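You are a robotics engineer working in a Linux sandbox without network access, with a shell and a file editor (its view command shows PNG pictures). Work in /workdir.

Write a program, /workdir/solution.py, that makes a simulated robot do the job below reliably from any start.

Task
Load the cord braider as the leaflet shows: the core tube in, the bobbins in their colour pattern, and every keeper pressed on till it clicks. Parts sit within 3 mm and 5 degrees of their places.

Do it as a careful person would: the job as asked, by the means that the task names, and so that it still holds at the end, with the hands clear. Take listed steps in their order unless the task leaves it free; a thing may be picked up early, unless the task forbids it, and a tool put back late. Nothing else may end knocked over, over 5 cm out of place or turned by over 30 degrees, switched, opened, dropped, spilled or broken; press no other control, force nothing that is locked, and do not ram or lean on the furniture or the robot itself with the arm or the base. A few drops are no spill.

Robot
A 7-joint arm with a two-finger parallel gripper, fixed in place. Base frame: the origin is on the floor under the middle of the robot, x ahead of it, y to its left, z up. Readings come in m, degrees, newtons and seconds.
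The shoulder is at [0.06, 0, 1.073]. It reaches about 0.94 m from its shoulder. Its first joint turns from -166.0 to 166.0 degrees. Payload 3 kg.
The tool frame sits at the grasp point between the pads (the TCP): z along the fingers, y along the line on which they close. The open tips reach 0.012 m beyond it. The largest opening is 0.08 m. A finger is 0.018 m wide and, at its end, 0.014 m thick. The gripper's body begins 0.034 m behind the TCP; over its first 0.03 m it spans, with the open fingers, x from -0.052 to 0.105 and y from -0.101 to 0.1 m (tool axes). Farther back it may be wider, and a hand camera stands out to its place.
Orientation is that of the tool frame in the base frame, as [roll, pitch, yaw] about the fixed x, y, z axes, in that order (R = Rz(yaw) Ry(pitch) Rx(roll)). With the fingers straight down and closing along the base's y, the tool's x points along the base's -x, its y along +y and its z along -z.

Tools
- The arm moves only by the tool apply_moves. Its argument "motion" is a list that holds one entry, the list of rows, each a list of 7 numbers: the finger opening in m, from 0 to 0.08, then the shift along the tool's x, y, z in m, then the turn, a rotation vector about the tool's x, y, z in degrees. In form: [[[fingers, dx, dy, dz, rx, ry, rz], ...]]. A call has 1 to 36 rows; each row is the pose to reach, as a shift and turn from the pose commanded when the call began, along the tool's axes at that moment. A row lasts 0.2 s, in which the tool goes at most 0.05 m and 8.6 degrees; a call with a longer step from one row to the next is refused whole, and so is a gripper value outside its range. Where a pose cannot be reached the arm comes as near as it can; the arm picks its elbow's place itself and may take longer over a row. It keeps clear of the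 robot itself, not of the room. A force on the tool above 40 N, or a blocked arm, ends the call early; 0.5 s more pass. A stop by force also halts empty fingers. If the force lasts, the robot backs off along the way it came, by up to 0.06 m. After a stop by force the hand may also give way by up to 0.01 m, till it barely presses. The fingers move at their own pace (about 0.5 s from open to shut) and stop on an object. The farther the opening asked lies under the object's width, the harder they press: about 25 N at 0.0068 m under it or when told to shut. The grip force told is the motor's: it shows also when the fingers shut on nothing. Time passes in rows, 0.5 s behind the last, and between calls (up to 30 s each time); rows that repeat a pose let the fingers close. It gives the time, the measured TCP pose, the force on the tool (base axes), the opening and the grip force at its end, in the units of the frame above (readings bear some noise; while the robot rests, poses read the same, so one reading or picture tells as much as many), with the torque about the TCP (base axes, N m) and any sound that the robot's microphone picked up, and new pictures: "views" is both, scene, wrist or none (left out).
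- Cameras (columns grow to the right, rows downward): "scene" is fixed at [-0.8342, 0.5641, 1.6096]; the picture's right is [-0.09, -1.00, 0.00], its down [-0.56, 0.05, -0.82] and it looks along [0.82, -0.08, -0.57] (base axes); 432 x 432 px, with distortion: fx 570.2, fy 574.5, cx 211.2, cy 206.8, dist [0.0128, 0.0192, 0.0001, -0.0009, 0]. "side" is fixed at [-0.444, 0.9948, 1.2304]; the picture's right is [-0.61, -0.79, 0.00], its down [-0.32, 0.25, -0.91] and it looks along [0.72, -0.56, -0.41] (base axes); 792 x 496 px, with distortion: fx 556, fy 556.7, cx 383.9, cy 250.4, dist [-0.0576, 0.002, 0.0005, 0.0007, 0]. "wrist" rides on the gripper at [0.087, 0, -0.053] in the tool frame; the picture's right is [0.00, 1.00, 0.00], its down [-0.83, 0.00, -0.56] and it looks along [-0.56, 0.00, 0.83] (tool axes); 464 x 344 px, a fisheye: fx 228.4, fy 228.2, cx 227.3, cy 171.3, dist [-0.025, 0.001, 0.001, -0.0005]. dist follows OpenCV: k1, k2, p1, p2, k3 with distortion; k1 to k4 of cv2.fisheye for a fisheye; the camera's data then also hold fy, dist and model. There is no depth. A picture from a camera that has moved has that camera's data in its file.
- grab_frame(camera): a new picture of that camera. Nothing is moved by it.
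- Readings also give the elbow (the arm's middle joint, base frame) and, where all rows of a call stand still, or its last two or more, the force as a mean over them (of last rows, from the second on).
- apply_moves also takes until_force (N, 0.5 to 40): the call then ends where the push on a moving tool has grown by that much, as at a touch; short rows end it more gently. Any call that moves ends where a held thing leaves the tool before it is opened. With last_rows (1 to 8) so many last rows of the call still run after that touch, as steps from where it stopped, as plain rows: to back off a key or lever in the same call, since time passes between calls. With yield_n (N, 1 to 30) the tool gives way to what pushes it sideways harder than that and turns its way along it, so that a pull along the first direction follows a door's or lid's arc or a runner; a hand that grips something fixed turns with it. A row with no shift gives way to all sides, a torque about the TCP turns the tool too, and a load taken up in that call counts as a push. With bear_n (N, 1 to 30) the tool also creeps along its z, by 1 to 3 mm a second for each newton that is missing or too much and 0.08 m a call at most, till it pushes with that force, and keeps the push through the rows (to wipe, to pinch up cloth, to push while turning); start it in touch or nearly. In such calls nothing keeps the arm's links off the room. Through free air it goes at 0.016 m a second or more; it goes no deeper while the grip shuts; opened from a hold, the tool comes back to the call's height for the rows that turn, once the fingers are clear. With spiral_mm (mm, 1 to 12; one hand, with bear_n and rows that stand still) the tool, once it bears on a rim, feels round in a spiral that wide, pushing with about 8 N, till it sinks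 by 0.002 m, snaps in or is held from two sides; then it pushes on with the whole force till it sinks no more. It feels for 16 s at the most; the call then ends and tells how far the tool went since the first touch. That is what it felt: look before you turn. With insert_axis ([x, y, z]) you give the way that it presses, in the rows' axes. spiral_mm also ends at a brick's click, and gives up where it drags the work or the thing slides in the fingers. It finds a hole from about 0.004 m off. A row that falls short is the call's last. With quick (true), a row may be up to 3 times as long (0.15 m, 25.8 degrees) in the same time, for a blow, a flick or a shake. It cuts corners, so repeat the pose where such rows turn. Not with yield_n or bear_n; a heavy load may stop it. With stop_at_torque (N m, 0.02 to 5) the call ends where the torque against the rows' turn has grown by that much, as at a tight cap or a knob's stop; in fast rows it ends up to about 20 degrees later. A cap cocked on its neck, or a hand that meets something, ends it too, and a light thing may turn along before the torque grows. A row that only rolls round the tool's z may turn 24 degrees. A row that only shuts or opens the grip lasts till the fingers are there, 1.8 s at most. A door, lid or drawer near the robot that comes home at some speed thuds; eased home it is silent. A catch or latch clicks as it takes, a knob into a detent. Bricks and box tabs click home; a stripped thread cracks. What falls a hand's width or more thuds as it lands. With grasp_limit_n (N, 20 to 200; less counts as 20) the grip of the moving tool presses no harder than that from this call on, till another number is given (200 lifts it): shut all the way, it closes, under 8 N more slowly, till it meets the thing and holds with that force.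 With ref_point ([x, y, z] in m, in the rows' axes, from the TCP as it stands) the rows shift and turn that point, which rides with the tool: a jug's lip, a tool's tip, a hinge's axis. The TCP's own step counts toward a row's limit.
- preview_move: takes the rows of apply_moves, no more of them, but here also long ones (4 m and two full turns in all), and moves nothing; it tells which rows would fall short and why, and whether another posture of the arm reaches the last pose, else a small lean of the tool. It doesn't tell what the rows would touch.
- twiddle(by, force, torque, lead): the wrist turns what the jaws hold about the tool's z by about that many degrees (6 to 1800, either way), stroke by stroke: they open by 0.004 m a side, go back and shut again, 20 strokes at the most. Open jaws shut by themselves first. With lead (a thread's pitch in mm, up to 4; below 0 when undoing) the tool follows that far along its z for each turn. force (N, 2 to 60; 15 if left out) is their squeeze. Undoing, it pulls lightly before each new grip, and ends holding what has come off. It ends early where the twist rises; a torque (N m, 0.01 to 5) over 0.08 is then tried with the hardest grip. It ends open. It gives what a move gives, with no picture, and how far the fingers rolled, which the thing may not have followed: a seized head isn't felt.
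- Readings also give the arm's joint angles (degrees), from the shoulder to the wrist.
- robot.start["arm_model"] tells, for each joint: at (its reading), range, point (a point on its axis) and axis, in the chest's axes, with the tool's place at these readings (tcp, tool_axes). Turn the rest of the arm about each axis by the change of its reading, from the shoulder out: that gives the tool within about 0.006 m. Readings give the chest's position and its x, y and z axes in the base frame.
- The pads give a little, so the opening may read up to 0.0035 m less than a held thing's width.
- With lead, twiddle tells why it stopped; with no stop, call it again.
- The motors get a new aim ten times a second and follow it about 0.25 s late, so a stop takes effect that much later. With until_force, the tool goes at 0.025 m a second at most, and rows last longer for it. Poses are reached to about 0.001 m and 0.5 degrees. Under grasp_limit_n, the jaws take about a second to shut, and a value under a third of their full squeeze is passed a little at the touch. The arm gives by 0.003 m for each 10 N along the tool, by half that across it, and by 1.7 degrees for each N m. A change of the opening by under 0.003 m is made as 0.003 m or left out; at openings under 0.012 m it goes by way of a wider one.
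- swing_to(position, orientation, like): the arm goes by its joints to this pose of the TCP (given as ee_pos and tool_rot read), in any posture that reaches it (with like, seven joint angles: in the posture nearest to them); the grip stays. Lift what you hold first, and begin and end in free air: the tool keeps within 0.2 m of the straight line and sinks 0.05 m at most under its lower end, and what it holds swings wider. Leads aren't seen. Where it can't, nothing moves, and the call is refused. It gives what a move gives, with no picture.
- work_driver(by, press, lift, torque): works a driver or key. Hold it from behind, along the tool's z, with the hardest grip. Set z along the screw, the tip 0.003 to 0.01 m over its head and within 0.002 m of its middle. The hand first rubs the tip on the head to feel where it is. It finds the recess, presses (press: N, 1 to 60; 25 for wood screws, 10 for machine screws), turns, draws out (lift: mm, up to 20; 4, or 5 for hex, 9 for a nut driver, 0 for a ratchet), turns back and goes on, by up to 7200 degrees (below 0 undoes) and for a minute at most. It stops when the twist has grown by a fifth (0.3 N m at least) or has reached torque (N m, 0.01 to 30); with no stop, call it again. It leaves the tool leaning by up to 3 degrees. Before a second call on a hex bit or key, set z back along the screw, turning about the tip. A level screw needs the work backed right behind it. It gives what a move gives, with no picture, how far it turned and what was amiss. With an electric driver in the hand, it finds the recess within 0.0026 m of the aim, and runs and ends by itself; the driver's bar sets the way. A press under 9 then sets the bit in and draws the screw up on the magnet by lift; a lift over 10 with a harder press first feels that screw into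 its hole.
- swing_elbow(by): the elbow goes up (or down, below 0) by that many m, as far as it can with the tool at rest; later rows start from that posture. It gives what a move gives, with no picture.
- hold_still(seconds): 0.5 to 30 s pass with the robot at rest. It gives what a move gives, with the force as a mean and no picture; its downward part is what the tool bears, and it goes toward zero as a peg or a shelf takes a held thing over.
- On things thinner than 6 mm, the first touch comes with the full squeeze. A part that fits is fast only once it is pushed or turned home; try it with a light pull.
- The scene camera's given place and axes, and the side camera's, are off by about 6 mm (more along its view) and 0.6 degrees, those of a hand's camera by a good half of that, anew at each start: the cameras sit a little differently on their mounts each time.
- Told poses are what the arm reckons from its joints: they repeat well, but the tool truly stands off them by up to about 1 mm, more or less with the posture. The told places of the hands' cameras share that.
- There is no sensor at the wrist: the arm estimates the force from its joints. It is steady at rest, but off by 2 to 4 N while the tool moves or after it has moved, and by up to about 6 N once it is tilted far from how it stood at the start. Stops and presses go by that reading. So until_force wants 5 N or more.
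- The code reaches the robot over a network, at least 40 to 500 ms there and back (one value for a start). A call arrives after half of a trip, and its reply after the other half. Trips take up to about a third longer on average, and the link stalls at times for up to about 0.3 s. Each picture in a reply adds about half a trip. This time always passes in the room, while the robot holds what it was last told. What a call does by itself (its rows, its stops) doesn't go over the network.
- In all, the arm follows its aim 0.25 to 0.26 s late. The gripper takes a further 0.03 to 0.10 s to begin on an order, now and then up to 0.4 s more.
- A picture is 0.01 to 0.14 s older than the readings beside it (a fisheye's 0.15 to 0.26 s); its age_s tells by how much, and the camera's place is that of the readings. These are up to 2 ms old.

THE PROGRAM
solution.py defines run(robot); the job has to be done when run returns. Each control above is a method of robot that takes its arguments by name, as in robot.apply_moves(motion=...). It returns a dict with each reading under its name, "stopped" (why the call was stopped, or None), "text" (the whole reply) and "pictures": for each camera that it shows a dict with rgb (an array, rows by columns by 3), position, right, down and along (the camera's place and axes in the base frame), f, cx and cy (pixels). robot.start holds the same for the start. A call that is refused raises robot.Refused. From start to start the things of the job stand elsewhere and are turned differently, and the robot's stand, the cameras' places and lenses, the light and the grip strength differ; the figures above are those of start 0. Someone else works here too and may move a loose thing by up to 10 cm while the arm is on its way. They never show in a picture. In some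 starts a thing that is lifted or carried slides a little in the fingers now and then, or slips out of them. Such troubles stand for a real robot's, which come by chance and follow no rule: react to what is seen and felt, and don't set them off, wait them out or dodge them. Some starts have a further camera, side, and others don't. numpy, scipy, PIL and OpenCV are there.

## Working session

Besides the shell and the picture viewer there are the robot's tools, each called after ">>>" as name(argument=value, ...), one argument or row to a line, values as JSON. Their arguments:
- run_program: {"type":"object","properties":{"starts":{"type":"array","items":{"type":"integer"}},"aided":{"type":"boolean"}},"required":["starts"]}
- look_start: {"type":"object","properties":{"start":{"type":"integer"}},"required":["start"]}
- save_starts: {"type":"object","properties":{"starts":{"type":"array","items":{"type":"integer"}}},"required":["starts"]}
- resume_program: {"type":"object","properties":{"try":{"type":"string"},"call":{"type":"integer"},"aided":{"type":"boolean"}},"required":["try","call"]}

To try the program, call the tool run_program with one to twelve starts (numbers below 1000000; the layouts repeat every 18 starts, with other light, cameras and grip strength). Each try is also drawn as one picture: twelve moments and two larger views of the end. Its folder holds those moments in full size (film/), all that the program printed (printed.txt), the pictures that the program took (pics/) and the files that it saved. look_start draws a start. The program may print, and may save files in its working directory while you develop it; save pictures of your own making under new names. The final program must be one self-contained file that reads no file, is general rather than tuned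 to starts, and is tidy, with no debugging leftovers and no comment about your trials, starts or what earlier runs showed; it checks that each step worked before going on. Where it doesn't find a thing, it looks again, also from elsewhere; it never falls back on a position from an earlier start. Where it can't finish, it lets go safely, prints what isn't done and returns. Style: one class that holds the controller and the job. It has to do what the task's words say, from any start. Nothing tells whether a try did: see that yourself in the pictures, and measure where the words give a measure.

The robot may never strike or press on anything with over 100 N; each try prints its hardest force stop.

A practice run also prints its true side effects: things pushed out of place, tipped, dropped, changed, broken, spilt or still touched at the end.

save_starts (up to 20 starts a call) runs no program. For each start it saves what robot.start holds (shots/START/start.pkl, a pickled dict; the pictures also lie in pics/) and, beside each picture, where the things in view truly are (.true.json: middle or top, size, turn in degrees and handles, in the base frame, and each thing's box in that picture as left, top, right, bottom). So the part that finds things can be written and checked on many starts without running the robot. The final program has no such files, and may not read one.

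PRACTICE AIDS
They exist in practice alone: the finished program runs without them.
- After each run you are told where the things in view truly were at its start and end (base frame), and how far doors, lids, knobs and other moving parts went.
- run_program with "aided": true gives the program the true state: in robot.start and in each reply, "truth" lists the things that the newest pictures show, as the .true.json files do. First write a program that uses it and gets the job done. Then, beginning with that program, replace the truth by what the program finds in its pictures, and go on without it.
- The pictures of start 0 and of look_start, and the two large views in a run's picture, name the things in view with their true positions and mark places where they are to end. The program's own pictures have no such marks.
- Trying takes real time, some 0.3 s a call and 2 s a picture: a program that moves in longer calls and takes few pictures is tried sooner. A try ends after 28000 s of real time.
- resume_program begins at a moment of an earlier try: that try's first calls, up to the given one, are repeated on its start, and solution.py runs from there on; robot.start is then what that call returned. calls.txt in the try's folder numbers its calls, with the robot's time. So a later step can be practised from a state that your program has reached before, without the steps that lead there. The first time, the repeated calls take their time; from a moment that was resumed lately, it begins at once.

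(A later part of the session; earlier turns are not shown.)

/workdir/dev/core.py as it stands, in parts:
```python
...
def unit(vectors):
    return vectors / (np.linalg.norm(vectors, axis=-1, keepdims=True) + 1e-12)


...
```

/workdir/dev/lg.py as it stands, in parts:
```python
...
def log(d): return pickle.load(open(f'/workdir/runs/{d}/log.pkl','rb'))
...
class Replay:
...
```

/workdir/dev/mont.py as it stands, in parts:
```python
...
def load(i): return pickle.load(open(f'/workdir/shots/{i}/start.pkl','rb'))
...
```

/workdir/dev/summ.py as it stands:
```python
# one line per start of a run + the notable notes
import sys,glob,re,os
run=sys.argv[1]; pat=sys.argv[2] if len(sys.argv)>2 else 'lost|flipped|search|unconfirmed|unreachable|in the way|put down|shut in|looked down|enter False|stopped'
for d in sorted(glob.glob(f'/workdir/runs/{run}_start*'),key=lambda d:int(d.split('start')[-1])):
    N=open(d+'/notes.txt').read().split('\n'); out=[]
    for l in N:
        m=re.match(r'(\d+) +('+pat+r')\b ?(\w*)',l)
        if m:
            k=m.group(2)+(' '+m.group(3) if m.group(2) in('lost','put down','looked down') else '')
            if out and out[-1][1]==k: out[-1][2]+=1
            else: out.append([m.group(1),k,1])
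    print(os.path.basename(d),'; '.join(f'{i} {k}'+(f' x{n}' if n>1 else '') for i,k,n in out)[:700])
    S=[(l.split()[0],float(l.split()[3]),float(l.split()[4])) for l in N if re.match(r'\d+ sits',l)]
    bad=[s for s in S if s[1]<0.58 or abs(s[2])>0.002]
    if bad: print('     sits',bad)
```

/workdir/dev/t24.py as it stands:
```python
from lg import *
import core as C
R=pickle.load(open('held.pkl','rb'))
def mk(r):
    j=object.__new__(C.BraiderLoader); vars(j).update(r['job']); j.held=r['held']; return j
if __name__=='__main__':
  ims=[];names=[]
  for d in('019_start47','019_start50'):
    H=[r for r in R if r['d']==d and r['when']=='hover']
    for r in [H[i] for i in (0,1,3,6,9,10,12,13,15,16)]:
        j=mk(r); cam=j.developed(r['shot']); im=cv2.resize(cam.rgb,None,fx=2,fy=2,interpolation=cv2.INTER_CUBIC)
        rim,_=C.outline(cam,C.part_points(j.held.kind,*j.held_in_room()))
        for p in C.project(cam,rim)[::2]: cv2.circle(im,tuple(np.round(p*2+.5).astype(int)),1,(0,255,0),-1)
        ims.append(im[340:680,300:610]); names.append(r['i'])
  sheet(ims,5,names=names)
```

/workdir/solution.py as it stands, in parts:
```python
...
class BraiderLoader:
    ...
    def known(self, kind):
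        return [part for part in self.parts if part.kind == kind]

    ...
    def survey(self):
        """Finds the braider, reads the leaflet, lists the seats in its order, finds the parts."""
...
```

```bash
cd /workdir && ls runs | tr '\n' ' ' | cut -c1-1500; echo; sed -n '/^4[0-9][0-9] /,$p' runs/021_start53/notes.txt | cut -c1-210 | head -90; ls runs/021_start53 runs/021_start53/film
```

```text
002_start4 003_start0 005_start0 006_start0 007_start0 008_start0 009_start0 010_start0 011_start0 011_start1 011_start10 011_start11 011_start2 011_start3 011_start4 011_start5 011_start6 011_start7 011_start8 011_start9 012_start2 012_start7 013_start12 013_start13 013_start14 013_start15 013_start16 013_start17 013_start18 013_start19 013_start21 013_start22 013_start23 013_start24 014_start12 014_start13 014_start14 014_start16 014_start21 014_start22 015_start22 016_start14 016_start22 016_start25 016_start26 016_start27 016_start28 016_start29 016_start30 016_start31 016_start32 016_start33 016_start34 017_start30 018_start35 018_start36 018_start37 018_start38 018_start39 018_start40 018_start41 018_start42 018_start43 018_start44 018_start45 018_start46 019_start47 019_start48 019_start49 019_start50 019_start51 019_start52 020_start40 021_start53 021_start54 021_start55 021_start56 021_start57 021_start58 021_start59 021_start60 021_start61 021_start62 021_start63 021_start64 

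402 grasp keeper [ 0.7631 -0.034   0.748 ] [0. 0. 1.] True [42.23  0.  ] 0.0326 0.029087937 -0.0004 False True
406 took (np.float64(0.0206), 0.0206, 0.0168) 0.0203 [-0.0001 -0.0004 -0.0002]
409 above [ 0.4967  0.1122  0.8675 59.4479 -0.    ] 0.0076582097 0
410 sits keeper 0.7424 -0.0006
414 enter True [0.0004 0.0006 0.0005] [ 0.46  0.53 -1.45]
415 seat [ 0.0006  0.0006 -0.    ] [ 0.1  3.5 -0.8]
419 above [ 0.4969  0.1125  0.8867 59.4479  0.    ] 0.007999999 0
429 press 1 4 [-6.37 -3.38 27.38] [-0.0002 -0.0007  0.0006] None
430 grasp keeper [0.3349 0.098  0.748 ] [0. 0. 1.] True [64.6292  0.    ] 0.0326 0.023240648 0.001 False False
433 unreachable
433 grasp keeper [0.3349 0.098  0.748 ] [0. 0. 1.] True [14.6292  0.    ] 0.0326 0.022604937 0.001 False False
436 unreachable
436 grasp keeper [0.3349 0.098  0.748 ] [0. 0. 1.] True [179.6292   0.    ] 0.0326 0.013065943 0.0013 False False
439 unreachable
439 grasp keeper [0.3349 0.098  0.748 ] [0. 0. 1.] True [-5.3708  0.    ] 0.0326 0.007127337 0.0022 False False
442 unreachable
442 grasp keeper [0.3349 0.098  0.748 ] [0. 0. 1.] True [199.6292   0.    ] 0.0326 0.011489084 0.0023 False False
445 unreachable
445 grasp keeper [0.3349 0.098  0.748 ] [0. 0. 1.] True [84.6292  0.    ] 0.0326 0.006500002 0.0028 False False
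448 grasp keeper [0.335  0.0978 0.748 ] [0. 0. 1.] True [89.5745  0.    ] 0.0326 0.006500002 0.0028 False True
452 took (np.float64(0.0206), 0.0206, 0.0168) 0.0 [ 0.0001 -0.0009  0.054 ]
454 looked down keeper [0.5474 0.8354 0.7499] [ 0.9987 -0.0512  0.    ] False 0.5833 False
454 looked down keeper [0.5474 0.8354 0.7499] [ 0.9987 -0.0512  0.    ] False 0.5833 False
454 looked down keeper [0.5474 0.8354 0.7499] [ 0.9987 -0.0512  0.    ] False 0.5833 False
454 search [0.3349 0.0973 0.8404] (0.18, np.float64(70.20113596575027))
455 elbow -0.0947 -0.0754 [64.8, -14.4, -58.4, 173.1, -41.0, 18.7, -43.0]
458 search [0.3974 0.12   0.7396] (0.18, np.float64(70.20113596575027))
461 search [0.3349 0.0973 0.8404] (0.13, np.float64(-79.79886403424973))
464 search [0.3974 0.12   0.7396] (0.13, np.float64(-79.79886403424973))
467 search [0.3975 0.1199 0.9127] (0.18, np.float64(-79.96340979786345))
470 search [0.3974 0.12   0.7396] (0.18, np.float64(-79.96340979786345))
473 search [ 0.3974 -0.04    0.7396] (0.18, np.float64(-79.96340979786345))
476 search [0.5574 0.12   0.7396] (0.18, np.float64(-79.96340979786345))
479 search [0.3975 0.1199 0.9127] (0.13, np.float64(70.03659020213655))
482 search [0.3974 0.12   0.7396] (0.13, np.float64(70.03659020213655))
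485 search [ 0.3974 -0.04    0.7396] (0.13, np.float64(70.03659020213655))
488 search [0.5574 0.12   0.7396] (0.13, np.float64(70.03659020213655))
491 search [0.3974 0.28   0.7396] (0.18, np.float64(-79.96340979786345))
494 search [ 0.5574 -0.04    0.7396] (0.18, np.float64(-79.96340979786345))
497 search [0.5574 0.28   0.7396] (0.18, np.float64(-79.96340979786345))
500 search [ 0.3974 -0.2     0.7396] (0.18, np.float64(-79.96340979786345))
503 search [0.3974 0.28   0.7396] (0.13, np.float64(70.03659020213655))
509 search [ 0.5574 -0.04    0.7396] (0.13, np.float64(70.03659020213655))
512 grasp keeper [ 0.2932 -0.0867  0.7499] [-0.0383  0.9993  0.    ] False [92.1978  0.    ] 0.0326 0.0485 0.0065 False False
515 unreachable
515 grasp keeper [ 0.2932 -0.0867  0.7499] [-0.0383  0.9993  0.    ] False [272.1978   0.    ] 0.0326 0.0485 0.0065 False False
518 unreachable
518 grasp keeper [ 0.2932 -0.0867  0.7499] [-0.0383  0.9993  0.    ] False [362.1978   0.    ] 0.0288 0.0485 0.0074 False False
521 unreachable
521 grasp keeper [ 0.2932 -0.0867  0.7499] [-0.0383  0.9993  0.    ] False [362.1978 -20.    ] 0.0288 0.0382 0.009 False False
526 above [  0.3626  -0.0749   0.9009   9.6092 -15.    ] 0.1881 0
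527 looked down keeper [ 0.2932 -0.0867  0.7499] [-0.0383  0.9993  0.    ] False 0.5667 False
527 unconfirmed False
527 search [ 0.363  -0.0742  0.9015] (0.18, np.float64(23.234171649134964))
530 search [ 0.3974 -0.04    0.7396] (0.18, np.float64(23.234171649134964))
531 elbow -0.1531 -0.0342 [1.1, -24.6, -14.0, 159.0, -11.5, 54.8, -13.4]
534 search [ 0.363  -0.0742  0.9015] (0.13, np.float64(173.23417164913496))
537 search [ 0.3974 -0.04    0.7396] (0.13, np.float64(173.23417164913496))
538 elbow -0.1021 -0.0376 [-1.4, -24.5, -18.0, 173.6, -22.6, 21.4, -154.0]
541 search [ 0.3971 -0.0395  0.913 ] (0.18, np.float64(169.9157140042377))
544 search [ 0.3974 -0.04    0.7396] (0.18, np.float64(169.9157140042377))
547 search [0.3974 0.12   0.7396] (0.18, np.float64(169.9157140042377))
550 search [ 0.5574 -0.04    0.7396] (0.18, np.float64(169.9157140042377))
553 search [ 0.3971 -0.0395  0.913 ] (0.13, np.float64(19.915714004237714))
556 search [ 0.3974 -0.04    0.7396] (0.13, np.float64(19.915714004237714))
559 search [0.3974 0.12   0.7396] (0.13, np.float64(19.915714004237714))
562 search [ 0.5574 -0.04    0.7396] (0.13, np.float64(19.915714004237714))
565 search [ 0.3974 -0.2     0.7396] (0.18, np.float64(169.9157140042377))
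568 search [0.5574 0.12   0.7396] (0.18, np.float64(169.9157140042377))
571 search [ 0.5574 -0.2     0.7396] (0.18, np.float64(169.9157140042377))
574 search [0.3974 0.28   0.7396] (0.18, np.float64(169.9157140042377))
577 search [ 0.3974 -0.2     0.7396] (0.13, np.float64(19.915714004237714))
583 search [0.5574 0.12   0.7396] (0.13, np.float64(19.915714004237714))
586 search [ 0.5574 -0.2     0.7396] (0.13, np.float64(19.915714004237714))
589 search [0.3974 0.28   0.7396] (0.13, np.float64(19.915714004237714))
592 search [ 0.7174 -0.04    0.7396] (0.18, np.float64(169.9157140042377))
595 search [ 0.3974 -0.36    0.7396] (0.18, np.float64(169.9157140042377))
597 search [0.5574 0.28   0.7396] (0.18, np.float64(169.9157140042377))
600 search [0.7174 0.12   0.7396] (0.18, np.float64(169.9157140042377))
603 search [ 0.7174 -0.04    0.7396] (0.13, np.float64(19.915714004237714))
606 search [ 0.3974 -0.36    0.7396] (0.13, np.float64(19.915714004237714))
606 search [0.5574 0.28   0.7396] (0.13, np.float64(19.915714004237714))
609 search [0.7174 0.12   0.7396] (0.13, np.float64(19.915714004237714))
612 search [ 0.7174 -0.2     0.7396] (0.18, np.float64(169.9157140042377))
615 search [ 0.5574 -0.36    0.7396] (0.18, np.float64(169.9157140042377))
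615 search [0.7174 0.28   0.7396] (0.18, np.float64(169.9157140042377))
618 search [ 0.7174 -0.36    0.7396] (0.18, np.float64(169.9157140042377))
618 search [ 0.7174 -0.2     0.7396] (0.13, np.float64(19.915714004237714))
624 search [ 0.5574 -0.36    0.7396] (0.13, np.float64(19.915714004237714))
624 search [0.7174 0.28   0.7396] (0.13, np.float64(19.915714004237714))
runs/021_start53:
calls.txt
film
film.png
log.pkl
notes.txt
pics
printed.txt
solution.py

runs/021_start53/film:
00_0s.png
01_51s.png
02_105s.png
03_174s.png
04_270s.png
05_420s.png
06_646s.png
07_796s.png
08_984s.png
09_1214s.png
10_1494s.png
11_1776s.png
```

```bash
cd /workdir && cat dev/t25.py | head -40; python3 - <<'E'
import glob,re,collections,numpy as np
S=collections.defaultdict(list)
for d in glob.glob('runs/021_start*'):
    for l in open(d+'/notes.txt'):
        w=l.split()
        if len(w)>4 and w[1]=='sits': S[w[2]].append((float(w[3]),float(w[4])))
for k,v in S.items():
    v=np.array(v); print(k,len(v),'merit',np.sort(v[:,0])[:6],np.median(v[:,0]),'slide',np.sort(v[:,1])[[0,1,2,-3,-2,-1]]*1000)
E
python3 dev/summ.py 021
```

```text
from t24 import *
import copy
from scipy.spatial.transform import Rotation
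def check(j,cam):
    middle,axis=j.held_in_room(); x,y,z=cam.tool.T
    fit=max((C.fit_outline(cam,j.held.kind,middle+s*x,axis,[0.002*x,0.0005*y,0.0004*z],[4*y]) for s in np.arange(-0.012,0.013,0.002)),key=lambda f:f.merit)
    h=C.KINDS[j.held.kind].length/2
    return fit.merit,(fit.middle-middle)@x*1e3,(fit.middle-h*fit.axis-middle+h*axis)@x*1e3
rows={}
for r in R:
    if r['when']!='hover' or not r['held']: continue
    j=mk(r); cam=j.developed(r['shot']); k=j.held.kind if j.held.kind in('tube','keeper') else 'bob'
    for dx,dz,th in ((0,0,0),(3,0,0),(-3,0,0),(9,0,0),(-9,0,0),(0,2.5,0),(0,0,5),(0,0,-5),(0,0,15)):
        j.held=copy.deepcopy(r['held']); T=Rotation.from_euler('y',-th,degrees=True).as_matrix()
        j.held.middle=T@j.held.middle-np.array([dx,0,dz])*1e-3; j.held.axis=T@j.held.axis
        rows.setdefault((k,dx,dz,th),[]).append(check(j,cam))
for k,v in sorted(rows.items()):
    v=np.array(v); print(k,len(v),'merit %.2f %.2f'%(v[:,0].min(),np.median(v[:,0])),'middle %.1f %.1f %.1f'%(v[:,1].min(),np.median(v[:,1]),v[:,1].max()),'foot %.1f %.1f %.1f'%(v[:,2].min(),np.median(v[:,2]),v[:,2].max()))
tube 13 merit [0.7232 0.7668 0.7772 0.8139 0.8194 0.8239] 0.8252 slide [-2.8 -1.  -0.9 -0.3 -0.2 -0.1]
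gold 24 merit [0.7437 0.7707 0.7717 0.8008 0.8262 0.8341] 0.8762000000000001 slide [-1.4 -0.2  0.3  1.2  1.2  1.4]
white 12 merit [0.6172 0.6537 0.7331 0.7381 0.7682 0.7732] 0.77345 slide [-0.7 -0.4  0.2  0.9  1.4  1.4]
red 60 merit [0.7513 0.7563 0.7656 0.7798 0.7813 0.782 ] 0.8620000000000001 slide [-1.5 -1.  -0.6  1.3  1.3  1.5]
keeper 96 merit [0.5634 0.5843 0.5935 0.6153 0.6164 0.6699] 0.8551 slide [-2.1 -2.  -1.7  0.8  1.5  2.3]
021_start53 433 unreachable x5; 454 looked down keeper x3; 454 search x18; 515 unreachable x3; 527 looked down keeper; 527 unconfirmed; 527 search x52; 693 looked down keeper; 693 unconfirmed; 693 search x48; 839 looked down keeper x3; 839 search x52; 994 unreachable x5
021_start54 64 put down tube; 141 looked down red; 181 unconfirmed; 203 looked down red
     sits [('60', 0.8239, -0.0028), ('464', 0.8892, -0.0021)]
021_start55 49 search x18; 196 looked down red
021_start56 106 looked down white
021_start57 67 looked down gold; 129 looked down red; 149 unreachable
021_start58 46 shut in; 58 put down keeper; 61 shut in; 68 looked down keeper; 77 shut in; 83 looked down keeper; 83 unconfirmed; 83 shut in; 91 lost tube; 91 search; 118 looked down gold; 294 looked down keeper; 294 unconfirmed; 487 looked down keeper; 487 unconfirmed
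     sits [('460', 0.8089, 0.0023)]
021_start59 70 looked down gold
021_start60 68 unconfirmed; 431 looked down keeper
021_start61 122 looked down red
021_start62 70 looked down gold; 178 unconfirmed
021_start63 46 shut in; 58 put down keeper; 86 looked down gold; 200 lost red; 200 search x4; 240 lost red; 240 search x7; 498 looked down keeper; 498 unconfirmed; 504 looked down keeper; 504 unconfirmed x2; 507 search x12
     sits [('434', 0.5634, -0.0007)]
021_start64 
```

```bash
cd /workdir && grep -n -A70 -m1 'unconfirmed' runs/021_start58/notes.txt | cut -d- -f2- | grep -v ' above \| sits \| enter \| seat \| press ' | cut -c1-190 | head -60; grep -m3 'parts\|calibrated' runs/021_start58/notes.txt
```

```text
21:83 unconfirmed True
83 shut in? [0.5687 0.4893 0.7478] (np.float64(0.005474028753129001), array([28.88282438,  5.        ])) (np.float64(0.005474028753129001), array([28.88282438,  5.        ]))
83 grasp tube [0.7442 0.1582 0.7744] [0. 0. 1.] True [58.0249  0.    ] 0.026 0.037 0.0 False False
86 grasp tube [0.7428 0.1577 0.7744] [0. 0. 1.] True [58.0112  0.    ] 0.026 0.037 -0.0004 False True
90 took (np.float64(0.014), 0.014, 0.07) 0.013 [0.0004 0.0008 0.0004]
91 lost tube [ 0.742   0.1573  0.8633 58.0005 -0.1   ] stopped in row 3: the held thing left the tool; the commanded pose is now the measured one
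91 search [0.742  0.1573 0.8633] (0.18, np.float64(45.008360381928014))
94 grasp tube [0.7432 0.1583 0.7744] [0. 0. 1.] True [58.0534  0.    ] 0.026 0.037 0.0 False False
97 grasp tube [0.7426 0.1575 0.7744] [0. 0. 1.] True [57.9981  0.    ] 0.026 0.037 -0.0004 False True
101 took (np.float64(0.014), 0.014, 0.07) 0.013 [-0.0002  0.0004  0.0004]
112 grasp gold [0.283  0.4075 0.7655] [0. 0. 1.] True [1.3031 0.    ] 0.0472 0.019963209 0.0002 False False
118 looked down gold [0.2833 0.4065 0.7655] [0. 0. 1.] True 0.6333 False
118 grasp gold [0.2833 0.4065 0.7655] [0. 0. 1.] True [1.2005 0.    ] 0.0472 0.019955039 0.0002 False False
121 grasp gold [0.2831 0.4064 0.7655] [0. 0. 1.] True [1.2218 0.    ] 0.0472 0.019861514 -0.0002 False True
125 took (np.float64(0.0352), 0.0352, 0.0522) 0.0342 [0.0002 0.0005 0.0009]
134 grasp gold [0.38   0.6335 0.7655] [0. 0. 1.] True [108.1874   0.    ] 0.0472 0.026083909 0.0 False False
137 grasp gold [0.3788 0.6319 0.7655] [0. 0. 1.] True [108.2219   0.    ] 0.0472 0.025520973 -0.0004 False True
141 took (np.float64(0.0352), 0.0352, 0.0522) 0.0354 [0.0001 0.0001 0.0006]
152 grasp white [0.3134 0.4982 0.7655] [0. 0. 1.] True [83.0317  0.    ] 0.0472 0.028550971 0.0 False False
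155 grasp white [0.3141 0.4988 0.7655] [0. 0. 1.] True [82.9935  0.    ] 0.0472 0.027971487 -0.0004 False True
159 took (np.float64(0.0352), 0.0352, 0.0522) 0.0357 [0.0001 0.0005 0.0004]
170 grasp red [0.2472 0.3295 0.7655] [0. 0. 1.] True [45.3771  0.    ] 0.0472 0.026116785 0.0001 False False
173 grasp red [0.2475 0.3297 0.7655] [0. 0. 1.] True [45.3525  0.    ] 0.0472 0.025861725 -0.0003 False True
177 took (np.float64(0.0352), 0.0352, 0.0522) 0.0354 [ 0.0003 -0.0004  0.0006]
188 grasp red [0.2137 0.4302 0.7655] [0. 0. 1.] True [115.3211   0.    ] 0.0472 0.04337639 0.0 False False
191 grasp red [0.2144 0.4303 0.7655] [0. 0. 1.] True [115.2372   0.    ] 0.0472 0.04271825 -0.0004 False True
195 took (np.float64(0.0352), 0.0352, 0.0522) 0.0345 [0.0001 0.0001 0.0002]
206 grasp red [0.4251 0.5908 0.7655] [0. 0. 1.] True [73.2766  0.    ] 0.0472 0.025436915 0.0 False False
209 grasp red [0.4252 0.5915 0.7655] [0. 0. 1.] True [73.2965  0.    ] 0.0472 0.024923215 -0.0004 False True
213 took (np.float64(0.0352), 0.0352, 0.0522) 0.0357 [ 0.0005 -0.0001  0.0009]
224 grasp red [0.2705 0.5649 0.7655] [0. 0. 1.] True [114.5453   0.    ] 0.0472 0.0781 0.0 False False
227 grasp red [0.2712 0.564  0.7655] [0. 0. 1.] True [114.4604   0.    ] 0.0472 0.0781 -0.0004 False True
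231 took (np.float64(0.0352), 0.0352, 0.0522) 0.0333 [-0.0001 -0.0002  0.0005]
242 grasp red [0.141  0.6493 0.7655] [0. 0. 1.] True [127.8696   0.    ] 0.0472 0.0781 0.0 False False
245 grasp red [0.1407 0.648  0.7655] [0. 0. 1.] True [127.8857   0.    ] 0.0472 0.0781 -0.0004 False True
249 took (np.float64(0.0352), 0.0352, 0.0522) 0.0348 [0.     0.     0.0003]
23 calibrated [0.4425 0.3302 0.7827] 44.8564 [-0.001  -0.0039 -0.0003 -0.1853  0.2591  0.1065  0.2882 -0.4163  0.3864 -0.0028] 0.1176 2640
46 parts ['red', 'red', 'gold', 'red', 'red', 'gold', 'red', 'white'] {'holder': 1, 'tube': 1, 'red': 5, 'gold': 2, 'white': 1, 'keeper': 9}
```

```bash
cd /workdir && sed -n 1,22p runs/021_start58/notes.txt | cut -c1-230; grep -B3 -A3 'unconfirmed' runs/021_start58/notes.txt | tail -16 | cut -c1-200; echo ---63; sed -n '/^49[0-9] /,$p' runs/021_start63/notes.txt | cut -c1-200 | head -50; grep parts runs/021_start63/notes.txt;  echo ---55; sed -n 1,26p runs/021_start55/notes.txt | cut -c1-200
```

```text
23 calibrated [0.4425 0.3302 0.7827] 44.8564 [-0.001  -0.0039 -0.0003 -0.1853  0.2591  0.1065  0.2882 -0.4163  0.3864 -0.0028] 0.1176 2640
46 parts ['red', 'red', 'gold', 'red', 'red', 'gold', 'red', 'white'] {'holder': 1, 'tube': 1, 'red': 5, 'gold': 2, 'white': 1, 'keeper': 9}
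46 shut in? [0.3195 0.2305 0.7478] (np.float64(0.010211708173052458), array([41.59904393, 25.        ])) (np.float64(0.004647355949784734), array([61.59904393, 10.        ]))
46 grasp keeper [0.3195 0.2305 0.7478] [0. 0. 1.] True [61.599 10.   ] 0.0326 0.00774107 0.0046 False False
49 grasp keeper [0.3202 0.2307 0.7478] [0. 0. 1.] True [61.5552 10.    ] 0.0326 0.0074781263 0.0045 False True
53 took (np.float64(0.0206), 0.0206, 0.0168) 0.0197 [-0.0002 -0.001  -0.0002]
56 above [ 0.6216 -0.0301  0.7553 16.9778 10.    ] 0.0406 0
58 put down keeper [ 0.6229 -0.0295  0.7475] [-0.  0.  1.] [ 0.0004  0.0003 -0.0005 -0.0778 -0.    ] None
61 shut in? [0.5871 0.4501 0.7478] (np.float64(0.007726956081907727), array([65.48848502,  0.        ])) (np.float64(0.0036339972910657526), array([55.48848502,  0.        ]))
61 grasp keeper [0.5871 0.4501 0.7478] [0. 0. 1.] True [55.4885  0.    ] 0.0326 0.004800003 0.0036 False False
65 elbow 0.1073 0.0457 [55.2, 43.2, -17.5, 91.9, 16.6, 47.4, -24.5]
67 above [  0.537    0.4994   0.9007 135.4885 -15.    ] 0.029286053 0
68 looked down keeper [0.5865 0.4508 0.7478] [0. 0. 1.] True 1.0 False
68 grasp keeper [0.5865 0.4508 0.7478] [0. 0. 1.] True [55.566  0.   ] 0.0326 0.004800003 0.0036 False False
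71 grasp keeper [0.5865 0.4508 0.7478] [0. 0. 1.] True [55.566  0.   ] 0.0326 0.004800003 0.0032 False True
75 took (np.float64(0.0206), 0.0206, 0.0168) 0.0 [-0.      0.0002 -0.0002]
77 shut in? [0.5865 0.4508 0.7478] (np.float64(0.012536051473614229), array([65.56595138,  0.        ])) (np.float64(0.008233997291065753), array([55.56595138,  0.        ]))
77 grasp keeper [0.5865 0.4508 0.7478] [0. 0. 1.] True [55.566  0.   ] 0.0326 0.004800003 0.0082 False False
82 above [  0.5363   0.5001   0.9007 135.566  -15.    ] 0.029229514 0
83 looked down keeper [0.5865 0.4508 0.7478] [0. 0. 1.] False 1.0 True
83 unconfirmed True
83 shut in? [0.5687 0.4893 0.7478] (np.float64(0.005474028753129001), array([28.88282438,  5.        ])) (np.float64(0.005474028753129001), array([28.88282438,  5.        ]))
--
288 grasp keeper [0.326  0.1526 0.7478] [0. 0. 1.] False [74.8423  0.    ] 0.0326 0.03018431 0.0008 False False
293 above [  0.3323   0.2226   0.9007  84.8423 -15.    ] 0.037905123 0
294 looked down keeper [0.326  0.1526 0.7478] [0. 0. 1.] False 0.65 False
294 unconfirmed False
294 grasp keeper [0.6595 0.2984 0.7478] [0. 0. 1.] True [176.4578   0.    ] 0.0326 0.02301543 0.0001 False False
297 grasp keeper [0.6597 0.2988 0.7478] [0. 0. 1.] True [176.4839   0.    ] 0.0326 0.022668188 -0.0002 False True
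301 took (np.float64(0.0206), 0.0206, 0.0168) 0.0197 [0.0003 0.0006 0.0004]
--
481 grasp keeper [0.326  0.1526 0.7478] [0. 0. 1.] False [54.8423  0.    ] 0.0326 0.032716177 0.0008 False False
486 above [  0.3613   0.2134   0.9007  59.8423 -15.    ] 0.03622103 0
487 looked down keeper [0.326  0.1526 0.7478] [0. 0. 1.] False 0.65 False
487 unconfirmed False
487 grasp keeper [0.5687 0.4893 0.7478] [0. 0. 1.] True [28.8828  5.    ] 0.0326 0.0064569386 0.0055 False False
490 grasp keeper [0.5688 0.4895 0.7478] [0. 0. 1.] True [28.8824  5.    ] 0.0326 0.0064535527 0.0051 False True
494 took (np.float64(0.0206), 0.0206, 0.0168) 0.0197 [ 0.0005 -0.0001  0.0013]
---63
492 grasp keeper [0.2757 0.2746 0.7495] [0.8012 0.5984 0.    ] False [36.7526  0.    ] 0.0326 0.026156243 0.0054 False False
497 above [  0.3281   0.3215   0.9005  41.8435 -15.    ] 0.025909813 0
498 looked down keeper [0.2757 0.2746 0.7495] [0.8012 0.5984 0.    ] False 0.6167 False
498 unconfirmed False
498 grasp keeper [0.2757 0.2746 0.7495] [0.8012 0.5984 0.    ] False [204.7526   0.    ] 0.0369 0.016200002 0.0077 False False
503 above [  0.2089   0.2965   0.9005 161.8435 -15.    ] 0.088760115 0
504 looked down keeper [0.2757 0.2746 0.7495] [0.8012 0.5984 0.    ] False 0.6167 False
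504 unconfirmed False
504 grasp keeper [0.2757 0.2746 0.7495] [0.8012 0.5984 0.    ] False [60.7526  0.    ] 0.0426 0.02673069 0.0094 False False
507 unconfirmed True
507 search [0.276  0.2739 0.8393] (0.18, np.float64(9.169802701932014))
510 search [0.3077 0.3356 0.7392] (0.18, np.float64(9.169802701932014))
513 search [0.276  0.2739 0.8393] (0.13, np.float64(159.169802701932))
516 search [0.3077 0.3356 0.7392] (0.13, np.float64(159.169802701932))
519 search [0.3082 0.3363 0.9122] (0.18, np.float64(158.919615426478))
522 search [0.3077 0.3356 0.7392] (0.18, np.float64(158.919615426478))
525 search [0.3077 0.4956 0.7392] (0.18, np.float64(158.919615426478))
528 search [0.4677 0.3356 0.7392] (0.18, np.float64(158.919615426478))
531 search [0.3082 0.3363 0.9122] (0.13, np.float64(8.919615426478003))
534 search [0.3077 0.3356 0.7392] (0.13, np.float64(8.919615426478003))
537 search [0.3077 0.4956 0.7392] (0.13, np.float64(8.919615426478003))
540 search [0.4677 0.3356 0.7392] (0.13, np.float64(8.919615426478003))
543 grasp keeper [0.7824 0.1288 0.7476] [0. 0. 1.] False [55.0997  0.    ] 0.0326 0.027238619 0.0 False False
546 grasp keeper [0.781  0.1302 0.7476] [0. 0. 1.] True [55.2301  0.    ] 0.0326 0.03212866 -0.0004 False True
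550 took (np.float64(0.0206), 0.0206, 0.0168) 0.0199 [0.0001 0.0008 0.0003]
553 above [ 0.4702  0.4362  0.8676 91.7083 -0.2   ] 0.008186335 0
554 sits keeper 0.7198 -0.0007
558 enter True [ 0.0003  0.0002 -0.0003] [1.08 0.77 1.99]
559 seat [ 0.0003 -0.     -0.0005] [-0.1  0.2  3.4]
563 above [ 0.4702  0.4355  0.8863 91.7083  0.    ] 0.007999999 0
574 press 1 5 [-5.07 -4.58 26.96] [-0.0003 -0.0004  0.0002] None
46 parts ['red', 'red', 'gold', 'red', 'red', 'gold', 'red', 'white'] {'holder': 1, 'tube': 1, 'red': 5, 'gold': 2, 'white': 1, 'keeper': 8}
---55
23 calibrated [0.3021 0.5436 0.7823] 44.6142 [ 0.0016  0.0013  0.0057  0.0105  0.2134 -0.3873  0.1379 -0.0785  0.7543 -0.0006] 0.1391 2694
49 parts ['red', 'red', 'gold', 'red', 'red', 'gold', 'red', 'white'] {'holder': 1, 'tube': 1, 'red': 5, 'gold': 2, 'white': 1, 'keeper': 7}
49 search [0.0381 0.6999 1.0026] (0.18, np.float64(-46.90038898770369))
52 search [0.0421 0.7636 0.739 ] (0.18, np.float64(-46.90038898770369))
55 search [0.0421 0.6036 0.739 ] (0.18, np.float64(-46.90038898770369))
58 search [-0.1179  0.7636  0.739 ] (0.18, np.float64(-46.90038898770369))
61 search [0.0381 0.6999 1.0026] (0.13, np.float64(103.09961101229631))
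64 search [0.0421 0.7636 0.739 ] (0.13, np.float64(103.09961101229631))
67 search [0.0421 0.6036 0.739 ] (0.13, np.float64(103.09961101229631))
70 search [-0.1179  0.7636  0.739 ] (0.13, np.float64(103.09961101229631))
73 search [0.2021 0.7636 0.739 ] (0.18, np.float64(-46.90038898770369))
76 search [0.2021 0.6036 0.739 ] (0.18, np.float64(-46.90038898770369))
79 search [0.2021 0.4436 0.739 ] (0.18, np.float64(-46.90038898770369))
82 search [0.3621 0.7636 0.739 ] (0.18, np.float64(-46.90038898770369))
85 search [0.2021 0.7636 0.739 ] (0.13, np.float64(103.09961101229631))
88 search [0.2021 0.6036 0.739 ] (0.13, np.float64(103.09961101229631))
91 search [0.2021 0.4436 0.739 ] (0.13, np.float64(103.09961101229631))
94 search [0.3621 0.7636 0.739 ] (0.13, np.float64(103.09961101229631))
97 search [0.3621 0.6036 0.739 ] (0.18, np.float64(-46.90038898770369))
100 search [0.3621 0.4436 0.739 ] (0.18, np.float64(-46.90038898770369))
103 grasp tube [0.6032 0.3704 0.774 ] [0. 0. 1.] True [79.295  0.   ] 0.026 0.037 0.0 False False
106 grasp tube [0.6031 0.3694 0.774 ] [0. 0. 1.] True [79.2285  0.    ] 0.026 0.037 -0.0004 False True
110 took (np.float64(0.014), 0.014, 0.07) 0.0132 [ 0.0011 -0.0002  0.0004]
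113 above [  0.3021   0.5436   0.8304 151.0017   0.3   ] 0.0062901624 0
114 sits tube 0.8604 -0.0008
116 enter True [ 0.0001 -0.0003 -0.0005] [-1.02  0.9   0.03]
```

```bash
cd /workdir/dev && cat > t27.py <<'E'
# replays the surveys; keeps the job state, and the best 'seen' of every part
from lg import *
import importlib.util, sys, os
out={}
for d in sys.argv[2:]:
    spec=importlib.util.spec_from_file_location('old',f'/workdir/runs/{d}/solution.py'); old=importlib.util.module_from_spec(spec); spec.loader.exec_module(old)
    B=old.BraiderLoader; B.note=lambda *a:None
    rem=B.remember
    def remember(s,new,rem=rem):
        rem(s,new)
        for p in s.known(new.kind):
            if np.linalg.norm(p.middle-new.middle)<0.016: p.best=max(getattr(p,'best',0),new.seen)
    B.remember=remember
    L=log(d); r=Replay(L); j=B(r)
    try: j.survey()
    except Done as e: print(d,e); continue
    s=dict(vars(j)); del s['robot']; s['reading']={k:v for k,v in s['reading'].items() if k not in('pictures','truth')}
    truth={}
    for n,k,o in L[:r.i]:
        for t in o.get('truth') or []: truth[t['name']+str(np.round(t.get('middle',t.get('top')),2))]=t
    out[d]=(s,list(truth.values()),r.i)
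    print(d,r.i,sorted((round(float(getattr(p,'best',0)),2),p.kind) for p in j.parts)[:4],flush=True)
pickle.dump(out,open(sys.argv[1],'wb'))
E
export OMP_NUM_THREADS=1
(python3 t27.py sv1.pkl $(ls ../runs | grep '^021') $(ls ../runs | grep '^019' | head -3) > sv1.txt 2>&1 &) ; python3 t27.py sv2.pkl $(ls ../runs | grep '^018') $(ls ../runs | grep '^019' | tail -3) > sv2.txt 2>&1; sleep 20; cat sv1.txt sv2.txt
```

```text
Traceback (most recent call last):
  File "/workdir/dev/t27.py", line 20, in <module>
    for t in o.get('truth') or []: truth[t['name']+str(np.round(t.get('middle',t.get('top')),2))]=t
                                                       ~~~~~~~~^^^^^^^^^^^^^^^^^^^^^^^^^^^^^^^^
TypeError: unsupported operand type(s) for *: 'NoneType' and 'float'
Traceback (most recent call last):
  File "/workdir/dev/t27.py", line 20, in <module>
    for t in o.get('truth') or []: truth[t['name']+str(np.round(t.get('middle',t.get('top')),2))]=t
                                                       ~~~~~~~~^^^^^^^^^^^^^^^^^^^^^^^^^^^^^^^^
TypeError: unsupported operand type(s) for *: 'NoneType' and 'float'
```

```bash
cd /workdir/dev && python3 - <<'E'
from lg import *
L=log('021_start58'); print(L[0][2]['truth'][:3]); print([t['name'] for t in L[0][2]['truth']])
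E
sed -i "s/truth\[t\['name'\]+str(np.round(t.get('middle',t.get('top')),2))\]=t/truth[str(t.get('name'))+str(np.round(t.get('middle') or t.get('top') or 0,2))]=t/" t27.py
export OMP_NUM_THREADS=1
(python3 t27.py sv1.pkl $(ls ../runs | grep '^021') $(ls ../runs | grep '^019' | head -3) > sv1.txt 2>&1 &) ; python3 t27.py sv2.pkl $(ls ../runs | grep '^018') $(ls ../runs | grep '^019' | tail -3) > sv2.txt 2>&1; sleep 20; cat sv1.txt sv2.txt
```

```text
[{'name': 'red bobbin', 'centre': [0.272, 0.565, 0.766], 'size': [0.036, 0.036, 0.052], 'yaw': 92.0, 'tilt': 0, 'foot_top_z': [0.74, 0.792]}, {'name': 'gold bobbin', 'centre': [0.38, 0.632, 0.766], 'size': [0.036, 0.036, 0.052], 'yaw': 117.0, 'tilt': 0, 'foot_top_z': [0.74, 0.792]}, {'name': 'red bobbin', 'centre': [0.248, 0.33, 0.766], 'size': [0.036, 0.036, 0.052], 'yaw': 101.0, 'tilt': 0, 'foot_top_z': [0.74, 0.792]}]
['red bobbin', 'gold bobbin', 'red bobbin', 'white bobbin', 'red bobbin', 'red bobbin', 'gold bobbin', 'red bobbin', 'brass core tube', 'bobbin keeper', 'bobbin keeper', 'bobbin keeper', 'bobbin keeper', 'bobbin keeper', 'bobbin keeper', 'bobbin keeper']
021_start53 49 [(1.0, 'gold'), (1.0, 'gold'), (1.0, 'holder'), (1.0, 'keeper')]
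021_start54 49 [(1.0, 'gold'), (1.0, 'gold'), (1.0, 'holder'), (1.0, 'keeper')]
021_start55 103 [(1.0, 'gold'), (1.0, 'gold'), (1.0, 'holder'), (1.0, 'keeper')]
021_start56 49 [(1.0, 'gold'), (1.0, 'gold'), (1.0, 'holder'), (1.0, 'keeper')]
021_start57 46 [(1.0, 'gold'), (1.0, 'gold'), (1.0, 'holder'), (1.0, 'keeper')]
021_start58 46 [(0.65, 'keeper'), (1.0, 'gold'), (1.0, 'gold'), (1.0, 'holder')]
021_start59 46 [(1.0, 'gold'), (1.0, 'gold'), (1.0, 'holder'), (1.0, 'keeper')]
021_start60 47 [(0.57, 'red'), (0.9, 'keeper'), (1.0, 'gold'), (1.0, 'gold')]
021_start61 47 [(1.0, 'gold'), (1.0, 'gold'), (1.0, 'holder'), (1.0, 'keeper')]
021_start62 46 [(0.75, 'red'), (1.0, 'gold'), (1.0, 'gold'), (1.0, 'holder')]
021_start63 46 [(1.0, 'gold'), (1.0, 'gold'), (1.0, 'holder'), (1.0, 'keeper')]
021_start64 46 [(1.0, 'gold'), (1.0, 'gold'), (1.0, 'holder'), (1.0, 'keeper')]
019_start47 46 [(1.0, 'gold'), (1.0, 'gold'), (1.0, 'holder'), (1.0, 'keeper')]
019_start48 46 [(1.0, 'gold'), (1.0, 'gold'), (1.0, 'holder'), (1.0, 'keeper')]
019_start49 46 [(0.77, 'white'), (1.0, 'gold'), (1.0, 'gold'), (1.0, 'holder')]
018_start35 49 [(1.0, 'gold'), (1.0, 'gold'), (1.0, 'holder'), (1.0, 'keeper')]
018_start36 49 [(1.0, 'gold'), (1.0, 'gold'), (1.0, 'holder'), (1.0, 'keeper')]
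018_start37 49 [(0.57, 'gold'), (1.0, 'gold'), (1.0, 'gold'), (1.0, 'holder')]
018_start38 49 [(1.0, 'gold'), (1.0, 'gold'), (1.0, 'holder'), (1.0, 'keeper')]
018_start39 46 [(0.57, 'keeper'), (1.0, 'gold'), (1.0, 'gold'), (1.0, 'holder')]
018_start40 49 [(1.0, 'gold'), (1.0, 'gold'), (1.0, 'holder'), (1.0, 'keeper')]
018_start41 49 [(1.0, 'gold'), (1.0, 'gold'), (1.0, 'holder'), (1.0, 'keeper')]
018_start42 49 [(0.97, 'keeper'), (1.0, 'gold'), (1.0, 'gold'), (1.0, 'holder')]
018_start43 46 [(1.0, 'gold'), (1.0, 'gold'), (1.0, 'holder'), (1.0, 'keeper')]
018_start44 46 [(1.0, 'gold'), (1.0, 'gold'), (1.0, 'holder'), (1.0, 'keeper')]
018_start45 46 [(1.0, 'gold'), (1.0, 'gold'), (1.0, 'holder'), (1.0, 'keeper')]
018_start46 46 [(1.0, 'gold'), (1.0, 'gold'), (1.0, 'holder'), (1.0, 'keeper')]
019_start50 49 [(0.85, 'red'), (1.0, 'gold'), (1.0, 'gold'), (1.0, 'holder')]
019_start51 46 [(0.78, 'red'), (1.0, 'gold'), (1.0, 'gold'), (1.0, 'holder')]
019_start52 49 [(0.58, 'white'), (1.0, 'gold'), (1.0, 'gold'), (1.0, 'holder')]
```

```bash
cd /workdir/dev && python3 - <<'E'
from lg import *
import collections
S={**pickle.load(open('sv1.pkl','rb')),**pickle.load(open('sv2.pkl','rb'))}
for d,(s,t,i) in S.items():
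    c=collections.Counter(p.kind for p in s['parts'])
    for p in s['parts']:
        if p.best<0.95: print(d,p.kind,c[p.kind],round(p.best,2),np.round(p.middle,3),np.round(p.axis,1),'range',round(p.range,2))
E
```

```text
021_start58 keeper 9 0.65 [0.326 0.153 0.748] [0. 0. 1.] range 0.37
021_start60 keeper 8 0.9 [0.484 0.027 0.748] [0. 0. 1.] range 0.26
021_start60 red 6 0.57 [0.713 0.415 0.757] [0.5 0.9 0. ] range 0.43
021_start62 red 6 0.75 [0.622 0.293 0.758] [0. 1. 0.] range 0.42
019_start49 white 2 0.77 [0.392 0.729 0.758] [-0.7  0.7  0. ] range 0.4
018_start37 gold 3 0.57 [0.076 0.613 0.757] [-0.9  0.4  0. ] range 0.43
018_start39 keeper 9 0.57 [ 0.439 -0.013  0.748] [0. 0. 1.] range 0.45
019_start50 red 5 0.85 [ 0.459 -0.061  0.765] [0. 0. 1.] range 0.27
019_start51 red 5 0.78 [0.353 0.481 0.765] [0. 0. 1.] range 0.31
019_start52 white 2 0.58 [0.439 0.025 0.757] [-0.  1.  0.] range 0.45
```

```bash
cd /workdir/dev && cat > t28.py <<'E'
from lg import *
import core as C, os
from scipy.spatial.transform import Rotation
rows=[]
for d in sorted(os.listdir('../runs')):
    if d[:3] not in('016','018','019','021'): continue
    L=log(d); sh=np.add(L[0][2]['chest position'],L[0][2]['arm_model']['point'][0])
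    for i,(n,k,o) in enumerate(L):
        if n!='apply_moves' or 'ee_pos' not in o: continue
        T=Rotation.from_euler('xyz',o['tool_rot'],degrees=True).as_matrix(); p=np.array(o['ee_pos'])
        fl=p-0.207*T[:,2]; h=C.unit(np.cross(T[:,2],(sh-fl)*[1,1,0])); w=fl+0.088*np.cross(h,T[:,2])
        rows.append((d,i,np.linalg.norm((w-sh)[:2]),np.linalg.norm(w-sh),o['joint angles'][3],p[2],'out of reach' in o['text'],np.hypot(*(p-sh)[:2])))
pickle.dump(rows,open('inner.pkl','wb'))
R=[r for r in rows if r[2]<0.235 or r[6]]
print(len(rows),len(R))
last=None
for r in R:
    if (r[0],round(r[2],2),r[6])!=last: print(r[0],r[1],'hor %.3f 3d %.3f J4 %.1f z %.3f'%r[2:6],r[6],'r %.3f'%r[7])
    last=(r[0],round(r[2],2),r[6])
print('max z',sorted([(round(r[5],3),r[0],r[1]) for r in rows if r[1]>3])[-12:])
E
python3 t28.py | cut -c1-600 | head -90
```

```text
14833 184
016_start14 50 hor 0.203 3d 0.209 J4 172.1 z 0.837 False r 0.326
016_start14 52 hor 0.206 3d 0.211 J4 171.8 z 0.837 False r 0.327
016_start14 54 hor 0.204 3d 0.241 J4 165.5 z 0.756 False r 0.327
016_start22 47 hor 0.227 3d 0.232 J4 170.6 z 0.839 False r 0.347
016_start25 7 hor 0.181 3d 0.216 J4 173.3 z 1.018 False r 0.322
016_start25 131 hor 0.209 3d 0.211 J4 173.6 z 0.840 False r 0.297
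016_start25 225 hor 0.222 3d 0.227 J4 171.4 z 0.914 False r 0.309
016_start32 50 hor 0.204 3d 0.209 J4 172.2 z 0.840 False r 0.327
016_start32 253 hor 0.222 3d 0.223 J4 172.0 z 0.840 False r 0.309
016_start33 7 hor 0.225 3d 0.246 J4 168.1 z 1.002 False r 0.368
018_start35 254 hor 0.205 3d 0.206 J4 173.5 z 0.841 False r 0.291
018_start35 260 hor 0.206 3d 0.208 J4 168.9 z 0.841 False r 0.293
018_start40 50 hor 0.228 3d 0.233 J4 169.3 z 0.839 False r 0.348
018_start43 7 hor 0.180 3d 0.215 J4 172.9 z 1.018 False r 0.322
018_start43 111 hor 0.207 3d 0.209 J4 173.7 z 0.841 False r 0.295
018_start43 175 hor 0.218 3d 0.223 J4 172.1 z 0.914 False r 0.306
019_start50 53 hor 0.203 3d 0.208 J4 171.9 z 0.841 False r 0.325
019_start50 55 hor 0.206 3d 0.210 J4 172.0 z 0.841 False r 0.327
019_start50 56 hor 0.204 3d 0.237 J4 166.7 z 0.764 False r 0.327
019_start50 310 hor 0.219 3d 0.220 J4 172.5 z 0.840 False r 0.306
019_start51 7 hor 0.219 3d 0.241 J4 169.1 z 1.003 False r 0.362
021_start53 269 hor 0.203 3d 0.205 J4 173.7 z 0.840 False r 0.291
021_start53 272 hor 0.204 3d 0.212 J4 173.9 z 0.810 True r 0.292
021_start53 274 hor 0.204 3d 0.212 J4 173.8 z 0.809 False r 0.292
021_start53 449 hor 0.203 3d 0.210 J4 173.8 z 0.811 True r 0.292
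021_start53 451 hor 0.203 3d 0.211 J4 174.0 z 0.809 False r 0.292
021_start53 522 hor 0.231 3d 0.231 J4 168.7 z 0.840 False r 0.249
021_start53 535 hor 0.208 3d 0.210 J4 171.4 z 0.913 False r 0.330
021_start53 539 hor 0.218 3d 0.219 J4 172.1 z 0.913 False r 0.339
021_start53 688 hor 0.204 3d 0.206 J4 173.3 z 0.838 False r 0.252
021_start53 691 hor 0.207 3d 0.211 J4 171.9 z 0.901 False r 0.269
021_start58 47 hor 0.225 3d 0.229 J4 170.9 z 0.840 False r 0.346
021_start58 289 hor 0.219 3d 0.221 J4 172.6 z 0.841 False r 0.307
021_start61 7 hor 0.182 3d 0.208 J4 173.7 z 1.003 False r 0.325
021_start61 117 hor 0.208 3d 0.210 J4 173.5 z 0.840 False r 0.295
021_start61 186 hor 0.217 3d 0.222 J4 171.6 z 0.913 False r 0.305
021_start63 514 hor 0.227 3d 0.229 J4 169.0 z 0.913 False r 0.349
max z [(np.float64(1.018), '021_start57', 13), (np.float64(1.018), '021_start59', 13), (np.float64(1.018), '021_start62', 7), (np.float64(1.018), '021_start62', 13), (np.float64(1.018), '021_start63', 7), (np.float64(1.018), '021_start63', 13), (np.float64(1.019), '016_start26', 7), (np.float64(1.019), '016_start28', 7), (np.float64(1.019), '021_start59', 7), (np.float64(1.084), '021_start53', 596), (np.float64(1.139), '021_start53', 981), (np.float64(1.166), '021_start53', 983)]
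```

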